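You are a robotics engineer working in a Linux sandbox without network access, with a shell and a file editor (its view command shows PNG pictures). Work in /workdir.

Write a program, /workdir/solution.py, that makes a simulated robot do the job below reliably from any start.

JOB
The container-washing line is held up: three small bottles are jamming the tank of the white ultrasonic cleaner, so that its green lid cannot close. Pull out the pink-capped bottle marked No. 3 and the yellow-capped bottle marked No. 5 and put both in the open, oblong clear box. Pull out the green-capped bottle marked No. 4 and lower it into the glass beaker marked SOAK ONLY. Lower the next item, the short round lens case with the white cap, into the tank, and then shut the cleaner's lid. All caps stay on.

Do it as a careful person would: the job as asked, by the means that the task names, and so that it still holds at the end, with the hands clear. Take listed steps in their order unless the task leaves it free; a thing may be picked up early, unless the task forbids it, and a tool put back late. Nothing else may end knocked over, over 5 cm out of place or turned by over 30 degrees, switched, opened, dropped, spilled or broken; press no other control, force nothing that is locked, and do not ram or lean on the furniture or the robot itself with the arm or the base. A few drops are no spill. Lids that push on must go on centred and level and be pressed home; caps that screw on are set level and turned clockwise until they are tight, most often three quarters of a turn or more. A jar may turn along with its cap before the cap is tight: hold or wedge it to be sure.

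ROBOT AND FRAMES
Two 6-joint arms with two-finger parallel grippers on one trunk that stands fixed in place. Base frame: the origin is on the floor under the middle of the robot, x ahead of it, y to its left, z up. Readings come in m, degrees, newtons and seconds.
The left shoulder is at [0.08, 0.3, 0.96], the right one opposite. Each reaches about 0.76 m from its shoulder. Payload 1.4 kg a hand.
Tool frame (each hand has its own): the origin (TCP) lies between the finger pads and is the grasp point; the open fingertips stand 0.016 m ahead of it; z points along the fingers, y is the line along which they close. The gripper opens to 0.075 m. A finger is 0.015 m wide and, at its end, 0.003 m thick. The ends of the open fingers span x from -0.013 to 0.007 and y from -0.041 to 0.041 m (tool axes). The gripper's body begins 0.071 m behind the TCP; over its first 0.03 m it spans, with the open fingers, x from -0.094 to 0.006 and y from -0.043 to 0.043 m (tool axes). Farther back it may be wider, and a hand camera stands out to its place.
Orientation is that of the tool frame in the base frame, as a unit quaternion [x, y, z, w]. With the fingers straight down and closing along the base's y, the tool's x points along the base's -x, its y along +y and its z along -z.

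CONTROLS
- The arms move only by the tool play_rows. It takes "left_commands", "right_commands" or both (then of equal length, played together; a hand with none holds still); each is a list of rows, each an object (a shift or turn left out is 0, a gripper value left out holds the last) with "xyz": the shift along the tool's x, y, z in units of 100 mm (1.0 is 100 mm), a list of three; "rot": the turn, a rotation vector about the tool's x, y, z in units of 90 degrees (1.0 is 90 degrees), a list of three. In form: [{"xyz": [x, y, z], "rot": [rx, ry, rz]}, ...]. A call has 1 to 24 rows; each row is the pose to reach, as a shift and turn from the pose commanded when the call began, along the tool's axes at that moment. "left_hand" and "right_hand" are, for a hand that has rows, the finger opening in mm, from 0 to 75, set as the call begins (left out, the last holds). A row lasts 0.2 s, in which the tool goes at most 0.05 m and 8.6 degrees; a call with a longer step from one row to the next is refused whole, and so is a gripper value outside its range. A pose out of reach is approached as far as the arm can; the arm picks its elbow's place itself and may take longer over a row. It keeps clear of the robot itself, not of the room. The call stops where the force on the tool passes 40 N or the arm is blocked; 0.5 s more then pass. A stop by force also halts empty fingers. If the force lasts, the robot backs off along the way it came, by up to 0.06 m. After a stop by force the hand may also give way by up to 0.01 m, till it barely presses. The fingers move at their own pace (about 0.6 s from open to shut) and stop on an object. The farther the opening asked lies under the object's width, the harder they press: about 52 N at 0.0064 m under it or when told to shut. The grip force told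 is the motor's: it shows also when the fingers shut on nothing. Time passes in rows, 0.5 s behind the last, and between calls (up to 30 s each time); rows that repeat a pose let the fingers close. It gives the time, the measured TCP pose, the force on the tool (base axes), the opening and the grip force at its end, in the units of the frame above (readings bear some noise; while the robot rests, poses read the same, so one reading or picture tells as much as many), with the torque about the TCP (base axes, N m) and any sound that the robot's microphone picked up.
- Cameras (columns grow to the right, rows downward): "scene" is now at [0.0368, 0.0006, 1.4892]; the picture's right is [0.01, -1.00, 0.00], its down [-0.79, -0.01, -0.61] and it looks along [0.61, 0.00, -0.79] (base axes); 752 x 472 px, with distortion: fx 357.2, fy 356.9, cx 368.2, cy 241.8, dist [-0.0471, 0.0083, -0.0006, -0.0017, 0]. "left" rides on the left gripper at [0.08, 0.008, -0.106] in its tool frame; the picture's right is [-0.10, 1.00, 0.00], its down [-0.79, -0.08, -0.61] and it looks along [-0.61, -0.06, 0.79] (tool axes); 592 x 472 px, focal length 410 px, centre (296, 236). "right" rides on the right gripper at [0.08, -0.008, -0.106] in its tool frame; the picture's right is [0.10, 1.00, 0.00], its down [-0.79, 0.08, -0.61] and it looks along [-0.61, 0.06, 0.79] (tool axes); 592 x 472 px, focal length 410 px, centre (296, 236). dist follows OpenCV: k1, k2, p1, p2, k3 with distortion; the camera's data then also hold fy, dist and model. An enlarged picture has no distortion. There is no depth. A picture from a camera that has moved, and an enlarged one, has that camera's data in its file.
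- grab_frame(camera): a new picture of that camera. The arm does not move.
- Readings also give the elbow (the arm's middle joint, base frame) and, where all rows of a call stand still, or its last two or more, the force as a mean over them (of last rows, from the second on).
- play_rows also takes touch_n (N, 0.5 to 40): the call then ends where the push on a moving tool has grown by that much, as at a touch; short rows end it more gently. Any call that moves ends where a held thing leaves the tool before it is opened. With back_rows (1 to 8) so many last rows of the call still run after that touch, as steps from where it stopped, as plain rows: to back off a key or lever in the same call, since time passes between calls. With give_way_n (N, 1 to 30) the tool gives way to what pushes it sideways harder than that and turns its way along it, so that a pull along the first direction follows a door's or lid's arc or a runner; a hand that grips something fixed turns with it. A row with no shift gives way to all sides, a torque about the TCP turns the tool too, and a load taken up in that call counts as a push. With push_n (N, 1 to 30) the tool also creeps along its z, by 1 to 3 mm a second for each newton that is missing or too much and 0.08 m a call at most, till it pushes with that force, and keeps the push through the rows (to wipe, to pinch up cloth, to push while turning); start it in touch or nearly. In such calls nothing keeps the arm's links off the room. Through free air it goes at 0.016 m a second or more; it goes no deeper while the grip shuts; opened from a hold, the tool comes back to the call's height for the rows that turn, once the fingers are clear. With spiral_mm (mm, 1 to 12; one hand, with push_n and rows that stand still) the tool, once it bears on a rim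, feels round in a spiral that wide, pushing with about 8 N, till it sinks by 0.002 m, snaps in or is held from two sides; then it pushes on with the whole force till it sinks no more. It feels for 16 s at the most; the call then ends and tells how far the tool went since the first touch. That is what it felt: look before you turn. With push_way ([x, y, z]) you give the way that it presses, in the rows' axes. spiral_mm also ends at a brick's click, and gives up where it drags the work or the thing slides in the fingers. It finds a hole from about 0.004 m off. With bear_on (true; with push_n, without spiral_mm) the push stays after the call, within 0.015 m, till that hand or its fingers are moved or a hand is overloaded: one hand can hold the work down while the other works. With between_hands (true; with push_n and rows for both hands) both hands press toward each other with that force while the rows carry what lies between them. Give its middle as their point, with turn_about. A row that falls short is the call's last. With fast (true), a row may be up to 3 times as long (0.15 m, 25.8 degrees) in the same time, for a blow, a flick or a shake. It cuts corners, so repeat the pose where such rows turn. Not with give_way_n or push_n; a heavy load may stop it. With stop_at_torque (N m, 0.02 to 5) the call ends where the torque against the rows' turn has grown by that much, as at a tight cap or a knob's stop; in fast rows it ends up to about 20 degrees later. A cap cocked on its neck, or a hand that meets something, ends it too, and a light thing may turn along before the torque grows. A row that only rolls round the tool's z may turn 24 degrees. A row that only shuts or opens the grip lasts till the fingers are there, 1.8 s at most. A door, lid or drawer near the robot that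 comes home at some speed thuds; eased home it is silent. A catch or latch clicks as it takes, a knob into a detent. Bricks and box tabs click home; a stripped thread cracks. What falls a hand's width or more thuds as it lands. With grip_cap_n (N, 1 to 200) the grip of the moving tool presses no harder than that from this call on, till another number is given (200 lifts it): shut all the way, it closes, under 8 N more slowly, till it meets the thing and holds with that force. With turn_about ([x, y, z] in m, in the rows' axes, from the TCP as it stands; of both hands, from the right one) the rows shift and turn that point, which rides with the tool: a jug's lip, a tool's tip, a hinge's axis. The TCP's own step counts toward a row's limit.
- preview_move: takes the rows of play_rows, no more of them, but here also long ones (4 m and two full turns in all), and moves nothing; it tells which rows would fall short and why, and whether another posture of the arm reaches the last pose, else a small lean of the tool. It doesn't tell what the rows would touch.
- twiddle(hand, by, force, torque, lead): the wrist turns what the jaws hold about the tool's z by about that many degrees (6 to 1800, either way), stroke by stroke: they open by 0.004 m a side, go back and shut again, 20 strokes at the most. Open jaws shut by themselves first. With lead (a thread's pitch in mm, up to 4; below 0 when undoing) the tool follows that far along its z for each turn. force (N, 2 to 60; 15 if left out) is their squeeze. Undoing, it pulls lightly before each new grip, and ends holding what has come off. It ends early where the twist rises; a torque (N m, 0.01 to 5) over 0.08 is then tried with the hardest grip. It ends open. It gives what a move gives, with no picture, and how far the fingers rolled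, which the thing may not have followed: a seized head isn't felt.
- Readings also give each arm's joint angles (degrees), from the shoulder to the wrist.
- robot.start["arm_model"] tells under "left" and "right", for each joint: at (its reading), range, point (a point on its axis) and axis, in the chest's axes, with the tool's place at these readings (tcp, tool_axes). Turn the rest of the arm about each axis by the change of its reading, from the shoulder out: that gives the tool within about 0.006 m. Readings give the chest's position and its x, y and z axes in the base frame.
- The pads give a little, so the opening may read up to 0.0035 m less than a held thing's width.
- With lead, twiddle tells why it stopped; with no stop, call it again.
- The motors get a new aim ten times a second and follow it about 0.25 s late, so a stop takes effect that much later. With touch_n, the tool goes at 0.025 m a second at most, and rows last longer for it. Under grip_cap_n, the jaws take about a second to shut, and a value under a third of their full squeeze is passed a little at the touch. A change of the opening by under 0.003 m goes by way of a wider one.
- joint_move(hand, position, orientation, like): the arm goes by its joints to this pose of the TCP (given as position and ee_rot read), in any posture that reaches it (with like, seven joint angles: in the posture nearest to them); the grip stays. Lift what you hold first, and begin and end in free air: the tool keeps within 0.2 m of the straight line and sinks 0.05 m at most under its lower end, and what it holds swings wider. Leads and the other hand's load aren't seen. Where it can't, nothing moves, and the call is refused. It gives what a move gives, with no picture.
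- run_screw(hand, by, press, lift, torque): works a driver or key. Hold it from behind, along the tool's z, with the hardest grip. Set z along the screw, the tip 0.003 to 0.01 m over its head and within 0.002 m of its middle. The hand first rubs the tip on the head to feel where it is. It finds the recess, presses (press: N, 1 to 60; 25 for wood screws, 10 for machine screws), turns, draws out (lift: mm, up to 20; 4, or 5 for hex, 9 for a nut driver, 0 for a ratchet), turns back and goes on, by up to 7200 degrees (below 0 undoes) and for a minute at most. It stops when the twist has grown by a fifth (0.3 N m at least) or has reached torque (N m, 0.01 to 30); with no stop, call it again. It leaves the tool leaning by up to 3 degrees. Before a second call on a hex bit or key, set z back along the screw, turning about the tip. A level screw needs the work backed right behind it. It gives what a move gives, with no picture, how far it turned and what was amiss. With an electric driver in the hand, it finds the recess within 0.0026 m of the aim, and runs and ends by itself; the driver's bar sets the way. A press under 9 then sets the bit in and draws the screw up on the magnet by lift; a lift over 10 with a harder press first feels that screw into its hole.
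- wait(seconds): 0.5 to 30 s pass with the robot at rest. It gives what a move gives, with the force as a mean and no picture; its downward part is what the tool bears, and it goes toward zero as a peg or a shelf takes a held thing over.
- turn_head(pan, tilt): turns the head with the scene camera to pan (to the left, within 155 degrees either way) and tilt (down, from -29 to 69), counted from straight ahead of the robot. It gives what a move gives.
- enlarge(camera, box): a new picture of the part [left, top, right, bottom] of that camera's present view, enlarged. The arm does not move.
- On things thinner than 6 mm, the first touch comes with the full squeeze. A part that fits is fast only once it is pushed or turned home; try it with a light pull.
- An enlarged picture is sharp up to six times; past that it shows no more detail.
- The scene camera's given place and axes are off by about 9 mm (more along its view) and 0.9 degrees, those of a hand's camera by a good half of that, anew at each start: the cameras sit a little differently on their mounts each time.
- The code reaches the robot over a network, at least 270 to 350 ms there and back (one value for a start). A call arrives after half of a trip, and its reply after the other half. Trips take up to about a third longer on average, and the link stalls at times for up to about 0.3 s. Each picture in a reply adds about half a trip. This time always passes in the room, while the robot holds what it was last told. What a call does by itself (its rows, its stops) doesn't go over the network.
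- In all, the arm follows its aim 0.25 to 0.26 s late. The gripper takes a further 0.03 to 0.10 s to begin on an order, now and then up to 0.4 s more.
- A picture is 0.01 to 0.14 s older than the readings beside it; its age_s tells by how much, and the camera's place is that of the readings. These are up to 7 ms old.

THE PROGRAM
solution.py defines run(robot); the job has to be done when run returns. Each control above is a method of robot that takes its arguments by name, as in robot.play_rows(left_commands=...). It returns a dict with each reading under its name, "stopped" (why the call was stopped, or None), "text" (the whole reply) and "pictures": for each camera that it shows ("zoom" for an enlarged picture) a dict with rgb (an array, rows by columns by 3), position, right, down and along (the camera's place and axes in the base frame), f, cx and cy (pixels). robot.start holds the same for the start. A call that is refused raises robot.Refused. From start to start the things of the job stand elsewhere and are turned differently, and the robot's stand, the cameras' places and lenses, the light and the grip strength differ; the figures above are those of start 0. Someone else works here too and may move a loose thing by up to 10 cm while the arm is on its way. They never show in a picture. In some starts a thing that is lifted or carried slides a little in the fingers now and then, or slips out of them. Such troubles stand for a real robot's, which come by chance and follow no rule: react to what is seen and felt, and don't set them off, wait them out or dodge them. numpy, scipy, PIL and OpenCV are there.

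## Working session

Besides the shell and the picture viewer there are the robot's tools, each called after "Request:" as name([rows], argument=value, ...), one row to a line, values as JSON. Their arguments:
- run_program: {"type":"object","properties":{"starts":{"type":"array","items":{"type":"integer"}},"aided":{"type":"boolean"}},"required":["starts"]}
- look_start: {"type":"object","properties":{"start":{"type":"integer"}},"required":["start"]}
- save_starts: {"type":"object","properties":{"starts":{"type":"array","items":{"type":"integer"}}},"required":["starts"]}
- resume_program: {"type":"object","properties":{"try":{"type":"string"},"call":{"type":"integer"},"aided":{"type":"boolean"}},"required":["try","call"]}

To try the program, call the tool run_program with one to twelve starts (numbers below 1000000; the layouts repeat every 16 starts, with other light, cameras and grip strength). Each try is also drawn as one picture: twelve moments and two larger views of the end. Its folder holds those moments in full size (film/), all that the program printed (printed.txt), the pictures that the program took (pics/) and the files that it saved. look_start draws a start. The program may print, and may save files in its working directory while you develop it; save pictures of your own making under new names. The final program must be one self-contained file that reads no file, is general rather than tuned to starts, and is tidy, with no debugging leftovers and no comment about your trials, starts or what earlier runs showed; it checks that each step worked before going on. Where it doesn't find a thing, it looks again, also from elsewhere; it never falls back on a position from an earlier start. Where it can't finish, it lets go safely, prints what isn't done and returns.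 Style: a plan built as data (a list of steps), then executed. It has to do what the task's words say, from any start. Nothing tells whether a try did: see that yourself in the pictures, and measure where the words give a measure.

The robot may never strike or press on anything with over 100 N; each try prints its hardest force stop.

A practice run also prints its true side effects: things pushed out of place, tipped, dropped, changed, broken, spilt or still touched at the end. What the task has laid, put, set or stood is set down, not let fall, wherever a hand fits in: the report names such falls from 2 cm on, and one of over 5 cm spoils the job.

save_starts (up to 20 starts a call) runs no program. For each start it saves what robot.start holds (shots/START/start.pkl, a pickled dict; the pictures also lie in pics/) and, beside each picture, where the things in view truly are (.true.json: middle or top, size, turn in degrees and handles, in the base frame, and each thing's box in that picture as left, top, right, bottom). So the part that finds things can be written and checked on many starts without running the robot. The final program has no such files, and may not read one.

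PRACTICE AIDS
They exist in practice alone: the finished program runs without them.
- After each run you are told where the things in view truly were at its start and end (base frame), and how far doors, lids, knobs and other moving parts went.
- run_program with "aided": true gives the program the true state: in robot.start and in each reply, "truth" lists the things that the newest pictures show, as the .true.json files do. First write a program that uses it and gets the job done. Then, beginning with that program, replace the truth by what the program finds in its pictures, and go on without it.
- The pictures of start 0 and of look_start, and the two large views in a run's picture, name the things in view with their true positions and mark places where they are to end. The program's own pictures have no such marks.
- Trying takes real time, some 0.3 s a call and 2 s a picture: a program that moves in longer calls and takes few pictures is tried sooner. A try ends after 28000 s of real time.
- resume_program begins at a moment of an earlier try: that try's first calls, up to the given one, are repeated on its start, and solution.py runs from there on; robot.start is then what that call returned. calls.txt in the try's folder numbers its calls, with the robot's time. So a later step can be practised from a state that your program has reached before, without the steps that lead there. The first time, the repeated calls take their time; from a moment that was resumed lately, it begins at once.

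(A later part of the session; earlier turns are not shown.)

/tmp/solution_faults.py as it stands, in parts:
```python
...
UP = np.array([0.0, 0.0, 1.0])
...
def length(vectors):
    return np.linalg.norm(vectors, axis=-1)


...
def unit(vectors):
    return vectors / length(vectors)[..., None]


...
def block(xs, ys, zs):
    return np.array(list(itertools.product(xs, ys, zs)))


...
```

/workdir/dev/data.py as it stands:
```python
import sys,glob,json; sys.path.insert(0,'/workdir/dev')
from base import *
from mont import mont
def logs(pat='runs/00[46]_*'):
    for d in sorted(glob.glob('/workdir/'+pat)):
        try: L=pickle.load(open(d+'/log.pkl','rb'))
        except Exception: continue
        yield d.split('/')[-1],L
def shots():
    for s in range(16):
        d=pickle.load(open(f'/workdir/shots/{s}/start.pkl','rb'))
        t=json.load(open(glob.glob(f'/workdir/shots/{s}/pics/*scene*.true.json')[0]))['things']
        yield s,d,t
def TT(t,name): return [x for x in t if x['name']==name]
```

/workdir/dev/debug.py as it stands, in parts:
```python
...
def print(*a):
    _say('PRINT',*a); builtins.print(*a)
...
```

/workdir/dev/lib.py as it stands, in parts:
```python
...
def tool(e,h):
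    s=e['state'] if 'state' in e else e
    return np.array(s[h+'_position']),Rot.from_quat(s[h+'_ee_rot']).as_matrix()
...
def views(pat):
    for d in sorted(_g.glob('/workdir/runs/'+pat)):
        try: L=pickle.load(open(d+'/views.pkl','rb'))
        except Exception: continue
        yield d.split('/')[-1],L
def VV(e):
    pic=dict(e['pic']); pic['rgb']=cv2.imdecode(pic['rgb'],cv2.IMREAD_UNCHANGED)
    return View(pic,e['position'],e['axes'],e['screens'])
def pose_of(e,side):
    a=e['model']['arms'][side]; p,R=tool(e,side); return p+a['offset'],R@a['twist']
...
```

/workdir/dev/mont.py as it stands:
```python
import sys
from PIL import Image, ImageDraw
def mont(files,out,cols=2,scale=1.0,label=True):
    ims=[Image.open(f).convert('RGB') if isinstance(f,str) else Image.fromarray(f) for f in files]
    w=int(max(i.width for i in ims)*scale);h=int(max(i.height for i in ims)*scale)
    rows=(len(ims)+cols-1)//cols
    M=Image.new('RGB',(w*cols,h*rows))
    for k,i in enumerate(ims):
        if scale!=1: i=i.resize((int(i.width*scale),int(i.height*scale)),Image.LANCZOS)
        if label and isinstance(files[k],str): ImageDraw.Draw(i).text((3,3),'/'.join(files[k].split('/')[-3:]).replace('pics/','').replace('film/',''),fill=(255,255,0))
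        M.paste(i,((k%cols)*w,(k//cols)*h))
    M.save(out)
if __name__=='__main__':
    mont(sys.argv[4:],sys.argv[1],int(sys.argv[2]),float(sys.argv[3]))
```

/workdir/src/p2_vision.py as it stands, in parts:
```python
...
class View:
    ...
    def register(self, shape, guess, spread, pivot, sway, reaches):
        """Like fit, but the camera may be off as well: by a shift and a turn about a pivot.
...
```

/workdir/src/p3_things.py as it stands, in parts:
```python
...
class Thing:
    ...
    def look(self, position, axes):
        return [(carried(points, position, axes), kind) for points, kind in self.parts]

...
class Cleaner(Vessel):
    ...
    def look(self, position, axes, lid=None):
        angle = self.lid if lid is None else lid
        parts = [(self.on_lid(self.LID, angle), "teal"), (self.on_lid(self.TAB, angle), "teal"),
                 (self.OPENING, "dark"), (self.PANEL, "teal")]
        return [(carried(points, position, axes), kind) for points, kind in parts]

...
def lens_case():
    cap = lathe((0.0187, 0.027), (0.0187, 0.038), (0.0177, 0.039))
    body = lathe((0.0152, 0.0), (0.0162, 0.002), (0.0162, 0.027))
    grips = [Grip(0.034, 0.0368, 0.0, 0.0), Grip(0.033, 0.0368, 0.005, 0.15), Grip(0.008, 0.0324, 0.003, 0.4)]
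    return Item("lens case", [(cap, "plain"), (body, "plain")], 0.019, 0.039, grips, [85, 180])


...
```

Request:
run_program(starts=[206013,228011], aided=true)

```text
start 206013: the program ran to its end; ended at 383 s after 208 calls; force stops 0; side effects: none; picture: runs/037_start206013/film.png
truly, at the start (base frame, m): travel bottle middle [0.65, -0.012, 0.902], turned -90.0 degrees; travel box middle [0.634, 0.164, 0.83], turned -97.0 degrees; travel bottle middle [0.65, -0.06, 0.902], turned -90.0 degrees; travel bottle middle [0.65, -0.108, 0.902], turned -90.0 degrees; soaking beaker middle [0.464, -0.223, 0.847], turned 39.0 degrees; lens case middle [0.49, -0.14, 0.818], turned -90.0 degrees; ultrasonic cleaner middle [0.652, -0.06, 0.859], turned -90.0 degrees; ultrasonic cleaner lid middle [0.717, -0.06, 0.99], turned to 88.0 degrees (shut 0.0, open 105.0); dial middle [0.52, -0.43, 0.848], turned to 0.0 degrees (shut 0.0, open 355.0); lens case cap middle [0.49, -0.14, 0.833], turned -90.0 degrees; kitchen timer middle [0.52, -0.43, 0.817], turned -90.0 degrees; sponge middle [0.52, 0.44, 0.816]; ultrasonic cleaner start key middle [0.582, -0.104, 0.853], slid to -0.0 (shut 0.0, open 0.002); travel bottle cap middle [0.65, -0.108, 0.935], turned -90.0 degrees; ultrasonic cleaner time key middle [0.582, -0.016, 0.853], slid to -0.0 (shut 0.0, open 0.002); spray bottle trigger middle [0.713, 0.32, 1.025], turned to -0.0 degrees (shut 0.0, open 20.0)
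truly, at the end (base frame, m): travel bottle middle [0.628, 0.133, 0.844], turned -42.0 degrees; travel box middle [0.634, 0.164, 0.83], turned -97.0 degrees; travel bottle middle [0.634, 0.193, 0.844], turned -51.0 degrees; soaking beaker middle [0.464, -0.223, 0.847], turned 39.0 degrees; ultrasonic cleaner middle [0.652, -0.06, 0.859], turned -90.0 degrees; ultrasonic cleaner lid middle [0.65, -0.06, 0.924], turned to -0.0 degrees (shut 0.0, open 105.0); dial middle [0.52, -0.43, 0.848], turned to 0.0 degrees (shut 0.0, open 355.0); travel bottle cap middle [0.463, -0.225, 0.877], turned -106.0 degrees; sponge middle [0.52, 0.44, 0.816]; kitchen timer middle [0.52, -0.43, 0.817], turned -90.0 degrees; travel bottle cap middle [0.634, 0.193, 0.877], turned -51.0 degrees
truly, parts that move: ultrasonic cleaner lid turns from 0 (shut) to 105 (open) degrees: 88 at the start, -0 to 88 on the way, -0 at the end; dial turns from 0 (shut) to 355 (open) degrees: 0 at the start, 0 to 0 on the way, 0 at the end; ultrasonic cleaner start key slides from 0 (shut) to 2 (open) mm: -0 at the start, -0 to -0 on the way, -0 at the end; ultrasonic cleaner time key slides from 0 (shut) to 2 (open) mm: -0 at the start, -0 to -0 on the way, -0 at the end; spray bottle trigger turns from 0 (shut) to 20 (open) degrees: -0 at the start, -0 to -0 on the way, -0 at the end; top sideboard drawer slides from 0 (shut) to 308 (open) mm: 0 at the start, 0 to 0 on the way, 0 at the end
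Trouble (put the yellow-capped bottle No. 5 in the clear box): the yellow-capped bottle is not where it was seen
The job is done.

start 228011: the program ran to its end; ended at 398 s after 211 calls; force stops 0; side effects: none; picture: runs/037_start228011/film.png
truly, at the start (base frame, m): travel bottle middle [0.65, 0.038, 0.902], turned -90.0 degrees; travel box middle [0.689, 0.256, 0.83], turned 169.0 degrees; travel bottle middle [0.65, -0.01, 0.902], turned -90.0 degrees; travel bottle middle [0.65, -0.058, 0.902], turned -90.0 degrees; soaking beaker middle [0.482, -0.194, 0.847], turned -145.0 degrees; ultrasonic cleaner middle [0.652, -0.01, 0.859], turned -90.0 degrees; ultrasonic cleaner lid middle [0.717, -0.01, 0.99], turned to 88.0 degrees (shut 0.0, open 105.0); dial middle [0.52, -0.38, 0.848], turned to 0.0 degrees (shut 0.0, open 355.0); kitchen timer middle [0.52, -0.38, 0.817], turned -90.0 degrees; lens case cap middle [0.49, -0.09, 0.833], turned -90.0 degrees; sponge middle [0.52, 0.49, 0.816]; ultrasonic cleaner start key middle [0.582, -0.054, 0.853], slid to -0.0 (shut 0.0, open 0.002); ultrasonic cleaner time key middle [0.582, 0.034, 0.853], slid to -0.0 (shut 0.0, open 0.002); spray bottle trigger middle [0.713, 0.37, 1.025], turned to -0.0 degrees (shut 0.0, open 20.0); travel bottle cap middle [0.65, -0.058, 0.935], turned -90.0 degrees; kitchen roll middle [0.75, -0.38, 0.915], turned -90.0 degrees
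truly, at the end (base frame, m): travel bottle middle [0.71, 0.247, 0.844], turned -26.0 degrees; travel box middle [0.689, 0.256, 0.83], turned 169.0 degrees; travel bottle middle [0.664, 0.257, 0.844], turned -52.0 degrees; travel bottle middle [0.479, -0.193, 0.844], turned -113.0 degrees; soaking beaker middle [0.483, -0.193, 0.847], turned -144.0 degrees; ultrasonic cleaner middle [0.651, -0.009, 0.859], turned -90.0 degrees; ultrasonic cleaner lid middle [0.649, -0.009, 0.924], turned to -0.0 degrees (shut 0.0, open 105.0); dial middle [0.52, -0.38, 0.848], turned to 0.0 degrees (shut 0.0, open 355.0); kitchen timer middle [0.52, -0.38, 0.817], turned -90.0 degrees; sponge middle [0.52, 0.49, 0.816]; travel bottle cap middle [0.479, -0.193, 0.877], turned -113.0 degrees; travel bottle cap middle [0.664, 0.257, 0.877], turned -52.0 degrees
truly, parts that move: ultrasonic cleaner lid turns from 0 (shut) to 105 (open) degrees: 88 at the start, -0 to 88 on the way, -0 at the end; dial turns from 0 (shut) to 355 (open) degrees: 0 at the start, 0 to 0 on the way, 0 at the end; ultrasonic cleaner start key slides from 0 (shut) to 2 (open) mm: -0 at the start, -0 to -0 on the way, -0 at the end; ultrasonic cleaner time key slides from 0 (shut) to 2 (open) mm: -0 at the start, -0 to -0 on the way, -0 at the end; spray bottle trigger turns from 0 (shut) to 20 (open) degrees: -0 at the start, -0 to -0 on the way, -0 at the end; top sideboard drawer slides from 0 (shut) to 308 (open) mm: 0 at the start, 0 to 0 on the way, 0 at the end
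Trouble (put the yellow-capped bottle No. 5 in the clear box): the yellow-capped bottle is not where it was seen
The job is done.
```

```bash
cd /workdir && grep -v " find " runs/037_start206013/trace.txt | cut -c1-210 | sed -n 1,200p | grep -n "" | sed -n 20,115p
```

```text
20:  64.4   setting ('clear box', 0.01, array([0.624, 0.141, 0.886]), 'lean 0', 'gap 17') 0.1s
21:  69.3   go left [0.624 0.141 0.898] yaw -17 pitch 66 err [ 0.   0.4 -3.1] w 0.025 call 40
22:  71.1   go left [0.624 0.141 0.885] yaw -17 pitch 66 err [0.3 1.5 0.4] w 0.025 call 41
23:  71.1   release err [2.0, 9.0, -1.0] tilt 2/0 [('travel bottle', [0.804, 0.885])]
24:  75.9   go left [0.623 0.143 0.922] yaw -16 pitch 66 err [ 1.6 -0.8  2. ] w 0.0318 call 44
25:  83.8   go left [0.27 0.42 1.  ] yaw 25 pitch 25 err [ 0.1 -0.6  4.7] w 0.0318 call 46
26:  83.8   grasp yellow-capped bottle ('left', 0.27, 0.0775, 0.006) table None 0.2s
27: 103.9   go left [0.612 0.03  0.972] yaw -64 pitch 70 err [-0.4  0.8 -4.2] w 0.0455 call 61
28: 103.9   correct left v39 q0.89 [1.3 1.1 1.7] [ 1.   0.9 -0. ] off [ 7. 11. -9.] [-0.2  3.3 -2.2]
29: 106.7   go left [ 0.633 -0.012  0.955] yaw -64 pitch 70 err [ 0.9 -0.9  2.6] w 0.0455 call 63
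30: 106.7 PRINT Trouble (put the yellow-capped bottle No. 5 in the clear box): the yellow-capped bottle is not where it was seen
31: 111.9   go left [0.617 0.021 1.001] yaw -64 pitch 70 err [-0.7 -0.2 -4.3] w 0.0538 call 66
32: 122.6   go left [0.27 0.42 1.  ] yaw 25 pitch 25 err [-0.7 -0.4  5.2] w 0.0538 call 68
33: 125.9   SETTLE left [0.2621 0.4083 1.0141]
34: 126.9   SETTLE right [ 0.2681 -0.42    1.0004]
35: 126.9   grasp yellow-capped bottle ('left', 0.55, 0.0775, 0.006) table None 0.2s
36: 143.4   go left [ 0.569 -0.003  1.043] yaw -31 pitch 52 err [0.4 0.3 0.3] w 0.0456 call 84
37: 143.4   correct left v51 q0.85 [ 2.3 13.7 -8.9] [2.5 1.9 0.8] off [ 2. 14. -9.] [-1.4  2.9  0.5]
38: 148.9   go left [0.595 0.012 0.985] yaw -48 pitch 62 err [-0.2  1.4 -2.4] w 0.0456 call 86
39: 148.9   correct left v52 q0.74 [ 0.7 -4.3 -2.3] [-1.   0.8 -0.1] off [  3.   9. -11.] [-0.7  2.6 -0.6]
40: 151.5   go left [ 0.625 -0.021  0.961] yaw -48 pitch 62 err [ 0.6 -0.7  2.3] w 0.0456 call 88
41: 151.5   correct left v53 q0.91 [ 1.1  4.4 -0.3] [-0.  0.  0.] off [  4.  14. -12.] [-0.7  2.6 -0.6]
42: 154.9   go left [ 0.648 -0.047  0.942] yaw -48 pitch 62 err [ 0.  -1.2  1.6] w 0.0456 call 90
43: 160.2   go left [ 0.649 -0.048  1.02 ] yaw -48 pitch 62 err [-0.3  0.4 -8.2] w 0.0252 call 92
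44: 160.2   setting ('clear box', 0.02, array([0.633, 0.204, 0.886]), 'lean 0', 'gap 17') 0.1s
45: 167.0   go left [0.633 0.204 0.963] yaw -9 pitch 62 err [-0.8  0.8 -3.5] w 0.0252 call 94
46: 167.0   hold v55 q0.77 grip [ 1.  -0.9  5.3] axis [62.1  0.5] err [4.0, 13.0, -0.0] tilt 2/0
47: 167.0   setting ('clear box', 0.02, array([0.633, 0.206, 0.885]), 'lean 0', 'gap 17') 0.1s
48: 171.8   go left [0.633 0.206 0.897] yaw -9 pitch 62 err [-0.8  0.6 -1. ] w 0.0252 call 97
49: 173.9   go left [0.633 0.206 0.884] yaw -9 pitch 62 err [-0.6  0.8 -0.6] w 0.0252 call 98
50: 173.9   release err [3.0, 13.0, -2.0] tilt 2/1 [('travel bottle', [0.804, 0.884])]
51: 178.9   go left [0.633 0.206 0.923] yaw -9 pitch 62 err [2.4 0.3 3.4] w 0.0311 call 101
52: 186.4   go left [0.27 0.42 1.  ] yaw 25 pitch 25 err [-2.7 -0.8  0.9] w 0.0311 call 103
53: 186.4   grasp green-capped bottle ('right', 1.46, 0.0815, 0.006) table None 2.5s
54: 205.4   go right [ 0.563 -0.088  1.043] yaw 23 pitch 52 err [2.8 0.1 1.4] w 0.0449 call 118
55: 205.4   correct right v69 q0.88 [  5.3   2.2 -11. ] [-3.1  2.3  0.8] off [  5.   2. -11.] [ 0.6  3.3 -2.1]
56: 209.6   go right [ 0.594 -0.136  1.01 ] yaw 32 pitch 46 err [-0.6 -1.3 -1.2] w 0.0449 call 120
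57: 209.6   correct right v70 q0.85 [-1.2  3.7  0.2] [0.9 0.4 0.2] off [  4.   6. -11.] [-0.2  3.2 -1.5]
58: 212.2   go right [ 0.624 -0.117  0.975] yaw 32 pitch 46 err [1.4 1.1 3.5] w 0.0449 call 122
59: 212.2   correct right v71 q0.92 [ 1.3 -2.7  0.2] [-0. -0.  0.] off [  5.   3. -11.] [-0.2  3.2 -1.5]
60: 215.6   go right [ 0.648 -0.101  0.948] yaw 32 pitch 46 err [-0.3 -0.1  0.4] w 0.0449 call 124
61: 220.9   go right [ 0.649 -0.101  1.024] yaw 32 pitch 47 err [-0.9  0.  -5.4] w 0.0252 call 126
62: 220.9   setting ('beaker', 1.14, array([ 0.47 , -0.214,  0.892]), 'lean 8', 'gap 7') 0.1s
63: 224.9   go right [ 0.47  -0.214  1.003] yaw 17 pitch 39 err [-2.   0.   1.9] w 0.0252 call 127
64: 224.9   hold v73 q0.71 grip [0.2 0.  5.5] axis [46.6 -0.3] err [4.0, 5.0, -2.0] tilt 7/8
65: 224.9   setting ('beaker', 1.23, array([ 0.47 , -0.214,  0.891]), 'lean 8', 'gap 7') 0.1s
66: 229.4   go right [ 0.47  -0.214  0.95 ] yaw 17 pitch 39 err [-0.6 -0.9 -3.8] w 0.0252 call 130
67: 229.4   correct right v74 q0.48 [-2.8  2.8  3.7] [-0.  0. -0.] off [ 3.  6. -7.] [-0.2  3.2 -1.5]
68: 233.1   go right [ 0.47  -0.214  0.903] yaw 17 pitch 39 err [ 0.1 -0.3 -3.2] w 0.0252 call 132
69: 234.9   go right [ 0.47  -0.214  0.89 ] yaw 17 pitch 39 err [ 1.9 -0.5  1.1] w 0.0252 call 133
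70: 234.9   release err [2.0, 8.0, 1.0] tilt 7/8 [('travel bottle', [0.802, 0.887])]
71: 240.2   go right [ 0.47  -0.215  0.927] yaw 16 pitch 38 err [0.7 0.4 5. ] w 0.0313 call 136
72: 246.9   go right [ 0.27 -0.42  1.  ] yaw -25 pitch 25 err [-0.5  0.1  4.2] w 0.0313 call 138
73: 246.9   grasp lens case ('right', 0.7, 0.034, 0.0) table None 0.8s
74: 264.1   go right [ 0.433 -0.106  0.897] yaw -24 pitch 46 err [-1.6  0.6 -3.8] w 0.0573 call 153
75: 264.1   correct right v88 q0.51 [-0.4 -9.5  5.3] [-0. -0. -0.] off [ 2. -4. -1.] [-0.2  3.2 -1.5]
76: 266.8   go right [ 0.466 -0.12   0.862] yaw -24 pitch 46 err [1.9 1.3 1. ] w 0.0573 call 155
77: 266.8   correct right v89 q0.57 [-0.3  3.8 -2.2] [-0. -0.  0.] off [ 2.  0. -4.] [-0.2  3.2 -1.5]
78: 270.2   go right [ 0.492 -0.132  0.834] yaw -24 pitch 46 err [2.2 0.2 0.7] w 0.0573 call 157
79: 274.6   go right [ 0.495 -0.131  0.875] yaw -24 pitch 46 err [ 0.  -0.7  0.6] w 0.0363 call 159
80: 274.6   setting ('cleaner', 0.55, array([ 0.654, -0.066,  0.897]), 'lean 0', 'gap 10') 0.0s
81: 279.1   go right [ 0.654 -0.066  0.973] yaw -0 pitch 46 err [-0.  -0.2 -9.8] w 0.0363 call 160
82: 279.1   hold v91 q0.87 grip [ 0.7  0.9 -3. ] axis [46.5 -0.1] err [2.0, 5.0, 9.0] tilt 2/2
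83: 279.1   correct right v92 q0.91 [ 1.4  2.2 -9.9] [-2.1 -1.1  1. ] off [  3.   2. -14.] [ 0.3  2.  -3.7]
84: 279.1   setting ('cleaner', 0.86, array([ 0.654, -0.052,  0.894]), 'lean 0', 'gap 7') 0.0s
85: 287.8   go right [ 0.654 -0.052  0.906] yaw 8 pitch 46 err [ 0.1 -1.2 -0.4] w 0.0363 call 165
86: 289.8   go right [ 0.654 -0.052  0.893] yaw 8 pitch 46 err [-1.   0.8  0.6] w 0.0363 call 166
87: 289.8   release err [2.0, 10.0, -1.0] tilt 4/0 [('lens case', [0.861, 0.9])]
88: 294.6   go right [ 0.654 -0.051  0.936] yaw 8 pitch 47 err [-0.8  0.2  1.9] w 0.0434 call 169
89: 303.3   go right [ 0.27 -0.42  1.  ] yaw -25 pitch 25 err [-1.6 -0.2  1.3] w 0.0434 call 171
90: 320.8   go right [ 0.546 -0.052  1.07 ] yaw 0 pitch 88 err [0.7 0.1 1.3] w 0.0665 call 185
91: 322.5   go right [ 0.576 -0.052  1.069] yaw 0 pitch 88 err [0.6 0.1 2.5] w 0.0665 call 186
92: 322.5   correct right v105 q0.75 [ 6.5  4.3 -0.9] [-0.3  0.3  0.2] off [ 10.   7. -14.] [ 0.1  2.3 -4. ]
93: 325.3   go right [ 0.636 -0.051  1.067] yaw 0 pitch 88 err [0.4 0.6 1.3] w 0.0665 call 188
94: 325.3   correct right v106 q0.79 [-0.2  1.1 -0.9] [0. 0. 0.] off [ 10.   8. -15.] [ 0.1  2.3 -4. ]
95: 327.8   go right [ 0.676 -0.051  1.065] yaw 0 pitch 88 err [0.6 0.7 1.1] w 0.0665 call 190
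96: 327.8   correct right v107 q0.81 [ 0.1  0.1 -0.2] [ 0. -0.  0.] off [ 10.   8. -16.] [ 0.   2.3 -3.9]
97: 330.8   go right [ 0.706 -0.051  1.064] yaw 0 pitch 88 err [-1.  -0.5  2.3] w 0.0665 call 192
98: 347.9   go right [ 0.572 -0.052  0.947] yaw 0 pitch 53 err [3.  3.8 6.1] w 0.0437 call 196
99: 368.1   bear right [ 0.5728 -0.0474  0.9239] aim-read [  0.3  -5.3 -20.9] [-1.6, 1.5, 7.3] call 201
100: 368.1 PRINT lid before release [-0.0] v 109 force [-1.6, 1.5, 7.3]
101: 374.0   go right [ 0.537 -0.05   0.925] yaw 1 pitch 53 err [-0.8  0.9 -0.4] w 0.0658 call 205
102: 381.9   go right [ 0.27 -0.42  1.  ] yaw -25 pitch 25 err [-0.9  0.5 -1.4] w 0.0658 call 207
103: 381.9 PRINT The job is done.
```

```bash
cd /workdir && grep -A8 "grasp lens case\|grasp yellow" runs/037_start228011/trace.txt | grep -v " find " | cut -c1-190; cat > /tmp/s.py <<'E'
import re,glob,numpy as np
rows=[];case=[]
for f in sorted(glob.glob('/workdir/runs/0[23]*/trace.txt')):
    if int(f.split('/')[-2][:3])<22: continue
    L=[l for l in open(f) if ' find ' not in l]
    for i,l in enumerate(L):
        m=re.search(r'grasp (\w+)-capped bottle \(.(\w+).*, ([\d.]+), ([\d.]+), ([\d.]+)\)',l)
        c='grasp lens case' in l
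        if not(m or c): continue
        seq=[]
        for k in range(i+1,min(i+12,len(L))):
            if ' grasp ' in L[k] or 'setting' in L[k]: break
            seq.append(L[k])
        if m:
            for a,b in zip(seq,seq[1:]):
                g=re.search(r'go \w+ \[\s*([-\d.]+)\s+([-\d.]+)\s+([-\d.]+)\s*\] yaw (-?\d+) pitch (\d+)',a)
                if g and 0.945<float(g[3])<0.982 and float(g[1])>0.6 and int(g[5])>30:
                    q=re.search(r'correct \w+ v\d+ q([\d.]+).*\[-?0\.\s+-?0\.\s+-?0\.\]',b.replace('[ ','['))
                    if q or 'not where' in b:
                        p=np.radians(int(g[5])); cz=float(g[3])+0.106*np.cos(p)-0.08*np.sin(p)
                        rows.append((int(g[5]),cz-0.918,float(q[1]) if q else 0))
        else:
            case.append((f.split('/')[-2],[float(x) for s in seq for x in re.findall(r'correct \w+ v\d+ q([\d.]+)',s)],any('not where' in s for s in seq)))
rows=np.array(rows)
for p in sorted(set(rows[:,0])):
    r=rows[rows[:,0]==p]; print(int(p),len(r),'cam-rim %.3f'%r[:,1].mean(),'q min %.2f med %.2f'%(r[:,2].min(),np.median(r[:,2])),'fails',(r[:,2]==0).sum())
q=np.array([c[1][-2:] for c in case if len(c[1])>=2]); print(len(q),np.percentile(q,[0,5,25,50,75],axis=0).T, [c for c in case if c[2]])
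E
python3 /tmp/s.py
```

```text
  94.5   grasp yellow-capped bottle ('left', 0.33, 0.0775, 0.006) table None 0.2s
 114.9   go left [0.616 0.076 0.972] yaw -64 pitch 70 err [ 0.1 -0.1 -1.6] w 0.0449 call 65
 114.9   correct left v39 q0.80 [-2.3  4.4  1.9] [ 0.2  0.4 -0.5] off [-2.  9. 12.] [-0.4 -1.2  5.5]
 117.8   go left [0.636 0.034 0.955] yaw -64 pitch 70 err [ 0.9 -0.   1.8] w 0.0449 call 67
 117.8 PRINT Trouble (put the yellow-capped bottle No. 5 in the clear box): the yellow-capped bottle is not where it was seen
 123.3   go left [0.621 0.068 1.   ] yaw -64 pitch 71 err [ -2.8   0.9 -10.7] w 0.0531 call 70
 134.0   go left [0.27 0.42 1.  ] yaw 25 pitch 25 err [ 1.4 -0.5  6.8] w 0.0531 call 72
 137.3   SETTLE left [0.273  0.4104 0.9953]
 138.4   SETTLE right [ 0.2685 -0.4206  1.0015]
--
 138.4   grasp yellow-capped bottle ('left', 0.6, 0.0775, 0.006) table None 0.3s
 154.9   go left [0.569 0.038 1.042] yaw -27 pitch 52 err [1.6 1.2 1.6] w 0.0448 call 88
 154.9   correct left v51 q0.85 [-0.8  2.7 11.9] [ 1.1 -3.3 -2.2] off [-1.  3. 12.] [ 0.1 -2.4  3.3]
 160.5   go left [0.601 0.056 0.99 ] yaw -48 pitch 58 err [ 1.5 -1.4  1.7] w 0.0448 call 90
 160.5   correct left v52 q0.81 [-1.1 -0.4 -0.8] [ 0.8 -1.3  0. ] off [-2.  2. 11.] [-0.7 -2.8  4.6]
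 163.2   go left [0.629 0.024 0.964] yaw -48 pitch 58 err [-0.2 -0.3  2.5] w 0.0448 call 92
 163.2   correct left v53 q0.87 [-0.2  4.4  0.3] [-0. -0. -0.] off [-2.  7. 11.] [-0.7 -2.8  4.6]
 166.6   go left [ 0.652 -0.001  0.943] yaw -48 pitch 58 err [ 0.5  0.4 -1.9] w 0.0448 call 94
 172.0   go left [ 0.652 -0.001  1.016] yaw -48 pitch 60 err [ 1.1  1.3 -3.1] w 0.0257 call 96
--
 258.4   grasp lens case ('right', 1.6, 0.033, 0.005) table None 0.8s
 276.2   go right [ 0.419 -0.095  0.889] yaw 8 pitch 54 err [-2.1 -1.4 -4. ] w 0.0572 call 156
 276.2   correct right v88 q0.71 [ 1.  -2.4 -1.7] [-0.  0.  0.] off [ 3.  2. -3.] [-0.2  0.7  3.6]
 278.8   go right [ 0.459 -0.089  0.859] yaw 8 pitch 54 err [1.1 0.8 0.8] w 0.0572 call 158
 278.8   correct right v89 q0.62 [-12.   -0.2   3.2] [-0.  0.  0.] off [-9.  1. -0.] [-0.2  0.7  3.6]
 282.8   go right [ 0.491 -0.085  0.836] yaw 8 pitch 54 err [ 0.5  0.8 -0.2] w 0.0572 call 160
 287.2   go right [ 0.493 -0.083  0.876] yaw 8 pitch 54 err [ 0.2 -0.4  1.3] w 0.0349 call 162
 287.2   setting ('cleaner', 2.01, array([ 0.651, -0.011,  0.899]), 'lean 4', 'gap 2') 0.0s
 291.5   go right [ 0.651 -0.011  0.975] yaw -1 pitch 58 err [0.4 0.  0.3] w 0.0349 call 163
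42 6 cam-rim 0.085 q min 0.85 med 0.87 fails 0
46 10 cam-rim 0.073 q min 0.88 med 0.92 fails 0
50 4 cam-rim 0.062 q min 0.91 med 0.92 fails 0
54 9 cam-rim 0.050 q min 0.91 med 0.91 fails 0
58 12 cam-rim 0.034 q min 0.75 med 0.91 fails 0
62 23 cam-rim 0.022 q min 0.81 med 0.90 fails 0
66 12 cam-rim 0.010 q min 0.78 med 0.92 fails 0
70 15 cam-rim -0.002 q min 0.00 med 0.57 fails 2
29 [[0.51  0.524 0.63  0.71  0.76 ]
 [0.52  0.524 0.56  0.63  0.7  ]] []
```

```bash
cd /workdir && grep -A16 "grasp lens case" runs/037_start228011/trace.txt | grep -v " find " | tail -9 | cut -c1-190; A=runs/037_start228011/ov; python3 dev/mont.py /tmp/m1.png 3 0.9 $A/088.jpg $A/089.jpg $A/091.jpg
```

```text
 291.5   go right [ 0.651 -0.011  0.975] yaw -1 pitch 58 err [0.4 0.  0.3] w 0.0349 call 163
 291.5   hold v91 q0.92 grip [-1.8  0.4  1.5] axis [54.2  0.1] err [5.0, 3.0, 6.0] tilt 6/6
 291.5   correct right v92 q0.60 [12.1  3.9 -6. ] [-1.   0.   0.1] off [ 3.  5. -6.] [0.2 0.7 2.7]
 291.5   setting ('cleaner', 1.86, array([ 0.653, -0.029,  0.896]), 'lean 4', 'gap 3') 0.0s
 296.8   go right [ 0.653 -0.029  0.972] yaw 8 pitch 50 err [-2.  -0.7 -3.4] w 0.0349 call 167
 300.9   go right [ 0.653 -0.029  0.908] yaw 8 pitch 50 err [-0.7 -0.3 -1. ] w 0.0349 call 168
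 303.0   go right [ 0.653 -0.029  0.895] yaw 8 pitch 50 err [-0.   0.3  1.2] w 0.0349 call 169
 303.0   release err [19.0, 9.0, -2.0] tilt 4/4 [('lens case', [0.864, 0.902])]
 308.3   go right [ 0.653 -0.029  0.935] yaw 8 pitch 50 err [-0.1 -0.4 -2.3] w 0.0429 call 172
```

View /tmp/m1.png

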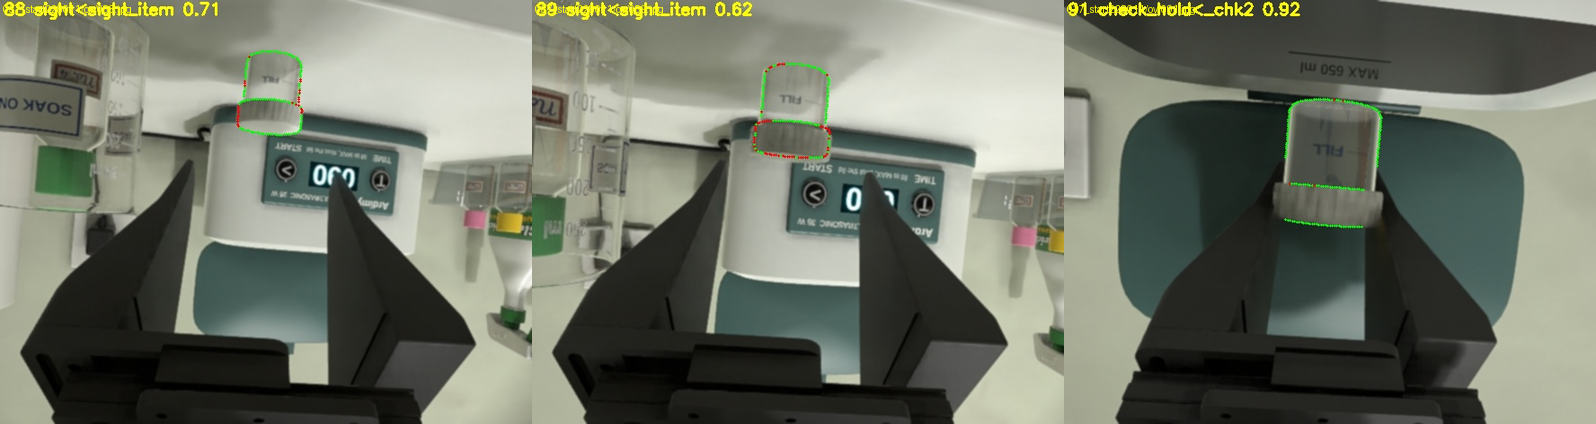

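```bash
cd /workdir && cat > /tmp/s.py <<'E'
import re,glob,numpy as np
for f in sorted(glob.glob('/workdir/runs/0[23]*/trace.txt')):
    if int(f.split('/')[-2][:3])<20: continue
    L=[l for l in open(f)]
    cal=[l for l in L if ' calibrate ' in l]; ce=re.search(r'err (\[.*?\])',cal[-1]) if cal else None
    L=[l for l in L if ' find ' not in l]
    for i,l in enumerate(L):
        if 'release' in l and 'lens case' in l and 'err' in l and ce:
            e=np.array(eval(re.search(r'err (\[.*?\])',l)[1]))-eval(ce[1])
            k=max(j for j in range(i) if 'grasp lens' in L[j])
            cs=[re.search(r'(v\d+) q([\d.]+) (\[.*?\])',x).groups() for x in L[k:i] if 'correct' in x]
            st=[x for x in L[k:i] if 'setting' in x][-1]
            print(f.split('/')[-2][:3],f.split('/')[-2][9:],e,re.search(r'gap -?\d+',st)[0],' '.join('%s %s %s'%(a,b,np.round(np.array(c.strip('[]').split(),float)).astype(int)) for a,b,c in cs[-3:]))
E
python3 /tmp/s.py; python3 dev/mont.py /tmp/m1.png 2 1 runs/037_start228011/ov/092.jpg runs/037_start206013/ov/092.jpg
```

```text
021 157 [ 3. -2. -2.] gap 7 v102 0.59 [-1 -8  6] v103 0.56 [-1  6 -2] v106 0.79 [  0   0 -10]
021 160 [-1. -4.  0.] gap 14 v104 0.75 [-4 -4 -2] v105 0.76 [ 0 -2 -1] v108 0.75 [0 0 0]
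021 161 [1. 0. 1.] gap 11 v106 0.73 [ 0 -1  1] v107 0.67 [-2 -1  0] v110 0.70 [-2 -2  0]
021 166 [ 1.  1. -1.] gap 2 v104 0.75 [-2 -7  1] v105 0.68 [-1  1 -1] v108 0.72 [-1  5 -3]
021 168 [ 3.  0. -0.] gap 9 v128 0.80 [ 3 -5  2] v129 0.69 [-1 -1  0] v132 0.80 [ 0  1 -3]
021 174 [ 4. -3. -2.] gap 2 v106 0.81 [ 4 -4  2] v107 0.72 [-1  0 -1] v110 0.72 [ 0 -1 -4]
021 175 [ 1.  0. -1.] gap 8 v102 0.72 [-2  6  1] v103 0.72 [ 0  1 -1] v106 0.62 [  1 -11  -2]
022 161 [ 0.  0. -0.] gap 12 v106 0.76 [ 1 -2  1] v107 0.70 [-2 -2 -1] v110 0.81 [-2 -2  0]
022 177 [ 3. -1. -0.] gap 16 v102 0.75 [ 0 -2  1] v103 0.75 [-2 -1 -1] v106 0.87 [-2 -3  0]
022 189 [ 3.  0. -2.] gap 8 v100 0.61 [ 0 -6  8] v101 0.62 [-4  4  0] v104 0.68 [ 0  3 -8]
025 208 [-1. -2.  2.] gap 15 v159 0.64 [ 2 10  0] v160 0.55 [-1 -2  1] v163 0.73 [-3 -6  1]
025 210 [ 2.  0. -2.] gap 11 v99 0.53 [-2 -1 -5] v100 0.52 [4 0 5] v103 0.77 [0 3 2]
025 211 [-1. -1. -1.] gap 12 v87 0.64 [-2 11 -3] v88 0.56 [ 3 -2  3] v91 0.74 [-2 -5  2]
026 208 [2. 0. 0.] gap 12 v96 0.71 [-1  9  2] v97 0.66 [-1 -1  0] v100 0.75 [-2 -7 -1]
026 210 [ 5. -4. -1.] gap 9 v87 0.75 [-3 -6  1] v88 0.66 [ 0 -1  0] v91 0.87 [ 0 -1 -4]
026 211 [ 3.  1. -4.] gap 8 v87 0.82 [-3  1  1] v88 0.78 [-1 -2  0] v91 0.72 [ 1 -1 -4]
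026 215 [ 4. -2. -0.] gap 13 v89 0.57 [-9  0  2] v90 0.55 [2 1 1] v93 0.73 [ 4 -2 -3]
028 211 [ 3.  1. -2.] gap 7 v87 0.77 [-7  8  2] v88 0.74 [1 0 0] v91 0.65 [-1 -4 -3]
037 206013 [ 3.  1. -1.] gap 7 v88 0.51 [  0 -10   5] v89 0.57 [ 0  4 -2] v92 0.91 [  1   2 -10]
037 228011 [16.  4. -2.] gap 3 v88 0.71 [ 1 -2 -2] v89 0.62 [-12   0   3] v92 0.60 [12  4 -6]
```

View /tmp/m1.png

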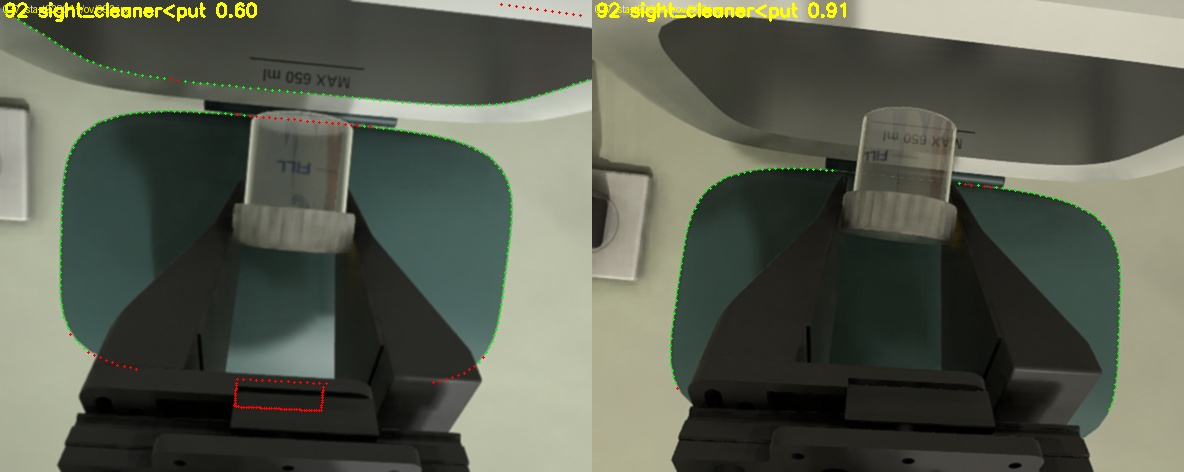

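```bash
cd /workdir && sed -n '/grasp green/,$p' runs/037_start228011/trace.txt | grep "correct\|hold\|release\|find lens\|find cleaner\|setting" | cut -c1-200; grep "calibrate\|mount" runs/037_start228011/trace.txt; cat > /tmp/a.py <<'E'
import sys; sys.path.insert(0,'/workdir/dev')
from lib import *
for n,L in views('037_start228011'):
    for i in (88,89,91,92,93):
        e=L[i]; m=e['model']; a=m['arms']['right']
        print(i,e['tag'],'off',a['offset'],[(t['name'],t['centre'],t.get('now')) for t in e['truth'] if t['name'] in('lens case','ultrasonic cleaner','ultrasonic cleaner lid')],m['things']['cleaner'][0],np.degrees(m['things']['cleaner'][2]),tool(e,'right')[0])
E
python3 /tmp/a.py
```

```text
 218.4   correct right v69 q0.88 [ 1.4  2.  -3.9] [ 2.   1.8 -2.4] off [ 1.  2. -4.] [0.3 0.7 3.5]
 222.4   correct right v70 q0.84 [-0.9  2.5 -0.8] [0.4 0.2 0.3] off [ 0.  4. -5.] [-0.2  0.7  3.6]
 225.0   correct right v71 q0.92 [ 1.5 -3.   0.7] [-0.  0. -0.] off [ 2.  1. -4.] [-0.2  0.7  3.6]
 233.8   setting ('beaker', 1.23, array([ 0.489, -0.189,  0.892]), 'lean 8', 'gap 7') 0.1s
 237.9   hold v73 q0.77 grip [1.4 0.1 5.1] axis [50.  -0.6] err [5.0, 1.0, -1.0] tilt 8/8
 237.9   setting ('beaker', 1.38, array([ 0.489, -0.188,  0.891]), 'lean 8', 'gap 6') 0.1s
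 242.5   correct right v74 q0.55 [0.3 2.6 2.3] [-0.  0. -0.] off [ 2.  4. -2.] [-0.2  0.7  3.6]
 247.9   release err [5.0, 4.0, 1.0] tilt 7/7 [('travel bottle', [0.802, 0.887])]
 258.4 find cleaner True v79 q0.87 [ 0.6549 -0.0046  0.8   ] err [3.0, 5.0, 0.0] tilt 0/0 lid 87.9 0.2s
 258.4 find lens case True v82 q0.66 [ 0.4952 -0.0843  0.8   ] err [5.0, 6.0, 0.0] tilt 0/0  0.3s
 258.4 find cleaner True v86 q0.86 [ 0.6549 -0.0046  0.8   ] err [3.0, 5.0, 0.0] tilt 0/0 lid 87.9 0.2s
 258.4 find lens case True v87 q0.67 [ 0.4952 -0.0844  0.8   ] err [5.0, 6.0, 0.0] tilt 0/0  0.3s
 276.2   correct right v88 q0.71 [ 1.  -2.4 -1.7] [-0.  0.  0.] off [ 3.  2. -3.] [-0.2  0.7  3.6]
 278.8   correct right v89 q0.62 [-12.   -0.2   3.2] [-0.  0.  0.] off [-9.  1. -0.] [-0.2  0.7  3.6]
 287.2   setting ('cleaner', 2.01, array([ 0.651, -0.011,  0.899]), 'lean 4', 'gap 2') 0.0s
 291.5   hold v91 q0.92 grip [-1.8  0.4  1.5] axis [54.2  0.1] err [5.0, 3.0, 6.0] tilt 6/6
 291.5   correct right v92 q0.60 [12.1  3.9 -6. ] [-1.   0.   0.1] off [ 3.  5. -6.] [0.2 0.7 2.7]
 291.5   setting ('cleaner', 1.86, array([ 0.653, -0.029,  0.896]), 'lean 4', 'gap 3') 0.0s
 303.0   release err [19.0, 9.0, -2.0] tilt 4/4 [('lens case', [0.864, 0.902])]
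 317.2 find cleaner True v94 q0.84 [ 0.655  -0.0047  0.8   ] err [3.0, 5.0, 0.0] tilt 0/0 lid 87.9 0.2s
 317.2 find lens case True v95 q0.87 [ 0.6409 -0.031   0.862 ] -  0.3s
 317.2 find cleaner True v102 q0.83 [ 0.655  -0.0047  0.8   ] err [3.0, 5.0, 0.0] tilt 0/0 lid 87.9 0.2s
 317.2 find lens case True v103 q0.91 [ 0.641  -0.0309  0.862 ] -  0.2s
 317.2 find cleaner True v104 q0.84 [ 0.655  -0.0047  0.8   ] err [3.0, 5.0, 0.0] tilt 0/0 lid 87.9 0.2s
 336.5   correct right v105 q0.75 [1.5 2.9 0.8] [-0.4 -0.3  0.2] off [ 5.  8. -5.] [-0.   0.4  2.3]
 339.4   correct right v106 q0.79 [-0.2  0.  -0.8] [ 0. -0.  0.] off [ 5.  8. -6.] [-0.   0.4  2.4]
 342.0   correct right v107 q0.79 [ 0.1 -0.4 -0.1] [ 0. -0.  0.] off [ 5.  8. -6.] [-0.1  0.4  2.4]
 382.9 PRINT lid before release [-0.0] v 109 force [-1.8, 1.4, 8.2]
 397.4 find cleaner True v110 q0.80 [ 0.6541 -0.0042  0.8   ] err [3.0, 5.0, 0.0] tilt 0/0 lid -0.5 0.2s
   0.0 mount left True v0 q0.64 [ 0.0828  0.0004 -0.1014]
   6.5 mount right True v1 q0.62 [ 0.0825 -0.0069 -0.1132]
  14.8 calibrate True v3 q0.84 [ 0.655  -0.0047  0.8   ] err [3.0, 5.0, 0.0] tilt 0/0 yaw -0.1
88 sight<sight_item off [ 0.0023  0.0041 -0.0017] [('lens case', [0.49, -0.09, 0.818], None), ('ultrasonic cleaner', [0.652, -0.01, 0.859], None), ('ultrasonic cleaner lid', [0.717, -0.01, 0.99], 88.0)] [ 0.6549 -0.0046  0.8   ] 87.87803777917833 [ 0.4147 -0.1005  0.8865]
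89 sight<sight_item off [ 0.0033  0.0017 -0.0033] [('lens case', [0.49, -0.09, 0.818], None), ('ultrasonic cleaner', [0.652, -0.01, 0.859], None), ('ultrasonic cleaner lid', [0.717, -0.01, 0.99], 88.0)] [ 0.6549 -0.0046  0.8   ] 87.87803777917833 [ 0.457  -0.0903  0.8636]
91 check_hold<_chk2 off [-0.0087  0.0014 -0.0001] [('lens case', [0.65, -0.013, 0.955], None), ('ultrasonic cleaner', [0.652, -0.01, 0.859], None), ('ultrasonic cleaner lid', [0.717, -0.01, 0.99], 88.0)] [ 0.6549 -0.0045  0.8   ] 87.63622995344157 [ 0.6604 -0.0126  0.9756]
92 sight_cleaner<put off [-0.0087  0.0014 -0.0001] [('lens case', [0.651, -0.013, 0.955], None), ('ultrasonic cleaner', [0.652, -0.01, 0.859], None), ('ultrasonic cleaner lid', [0.717, -0.01, 0.99], 88.0)] [ 0.6549 -0.0045  0.8   ] 87.63622995344157 [ 0.6604 -0.0126  0.9756]
93 _let2<put off [ 0.0034  0.0053 -0.0061] [('lens case', [0.636, -0.037, 0.883], None), ('ultrasonic cleaner', [0.652, -0.01, 0.859], None), ('ultrasonic cleaner lid', [0.717, -0.01, 0.99], 88.0)] [ 0.6549 -0.0045  0.8   ] 87.63622995344157 [ 0.65   -0.0341  0.9018]
```

```bash
cd /workdir && cat > /tmp/b.py <<'E'
import sys; sys.path.insert(0,'/workdir/dev')
from lib import *
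from multiprocessing import Pool
def job(d):
    out=[]
    for n,L in views(d):
        idx=[i for i,e in enumerate(L) if e['tag']=='sight<sight_item']
        for i in idx:
            e=L[i]; m=e['model']; p,R,_=m['things']['case']
            if p is None or R[2,2]<0.97: continue
            side=min(m['arms'],key=lambda s:length(pose_of(e,s)[0]-p)); tp,tR=pose_of(e,side)
            d_=length(tp-(p+0.034*UP))
            if d_>0.11 or abs(tp[2]-0.87)>0.05: continue
            near=d_<0.065; reach=0.005 if near else 0.007
            v=VV(e); parts=lens_case().look(p,R); ray=unit(p+0.02*UP-v.position)
            fits=[v.register(lambda _:parts,[*s,0,0,0],[],tp,[reach]*3+[0.002]*3,(10,6,3,2)) for s in block(*[[-reach,0,reach]]*3)]
            out.append((n,i,near,[(f.values[:3]@ray*1000,length(f.values[:3])*1000,f.quality) for f in fits]))
    return out
if __name__=='__main__':
    ds=[d.split('/')[-1] for d in sorted(_g.glob('/workdir/runs/0[23]*')) if int(d.split('/')[-1][:3])>=21] if 0 else [d.split('/')[-1] for d in sorted(__import__('glob').glob('/workdir/runs/0[23]*')) if int(d.split('/')[-1][:3])>=21]
    with Pool(6) as P: R=[x for r in P.map(job,ds) for x in r]
    pickle.dump(R,open('/tmp/case_fits.pkl','wb'))
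    print(len(R))
    for n,i,near,F in R:
        F=np.array(F); b=F[F[:,2].argmax()]; o=F[np.abs(F[:,0]-b[0])>5]
        if len(o) and o[:,2].max()>b[2]-0.15 or abs(b[0])>5:
            c=o[o[:,2].argmax()] if len(o) else b*0
            print(n,i,'near' if near else 'far ','best %5.1f q%.2f  other %5.1f q%.2f'%(b[0],b[2],c[0],c[2]))
E
nproc; time python3 /tmp/b.py
```

```text
2
75
021_start166 104 far  best  -5.1 q0.75  other -14.3 q0.41
021_start175 77 far  best  -5.1 q0.21  other   7.4 q0.18
021_start175 102 far  best  -5.1 q0.72  other -11.0 q0.26
023_start195 72 far  best   2.2 q0.67  other -10.5 q0.55
023_start203 73 near best  -3.9 q0.55  other -13.6 q0.48
025_start208 159 far  best  -5.4 q0.64  other   9.1 q0.22
025_start208 160 near best   0.9 q0.55  other  -9.0 q0.47
025_start210 99 far  best   0.1 q0.53  other  -8.4 q0.45
025_start210 100 near best   2.6 q0.52  other  -6.1 q0.49
025_start211 87 far  best  -7.6 q0.64  other  10.7 q0.36
025_start211 88 near best   2.5 q0.56  other  -9.5 q0.44
026_start208 96 far  best  -7.7 q0.71  other  -1.5 q0.45
026_start215 89 far  best  -7.7 q0.57  other   4.8 q0.36
026_start215 90 near best   0.9 q0.55  other  -4.4 q0.48
028_start211 87 far  best -10.4 q0.77  other -17.8 q0.23
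035_start52011 73 near best  -2.3 q0.59  other -12.3 q0.57
037_start228011 89 near best -12.3 q0.62  other  -2.3 q0.57
real	0m9.734s
user	0m14.751s
sys	0m1.810s
```

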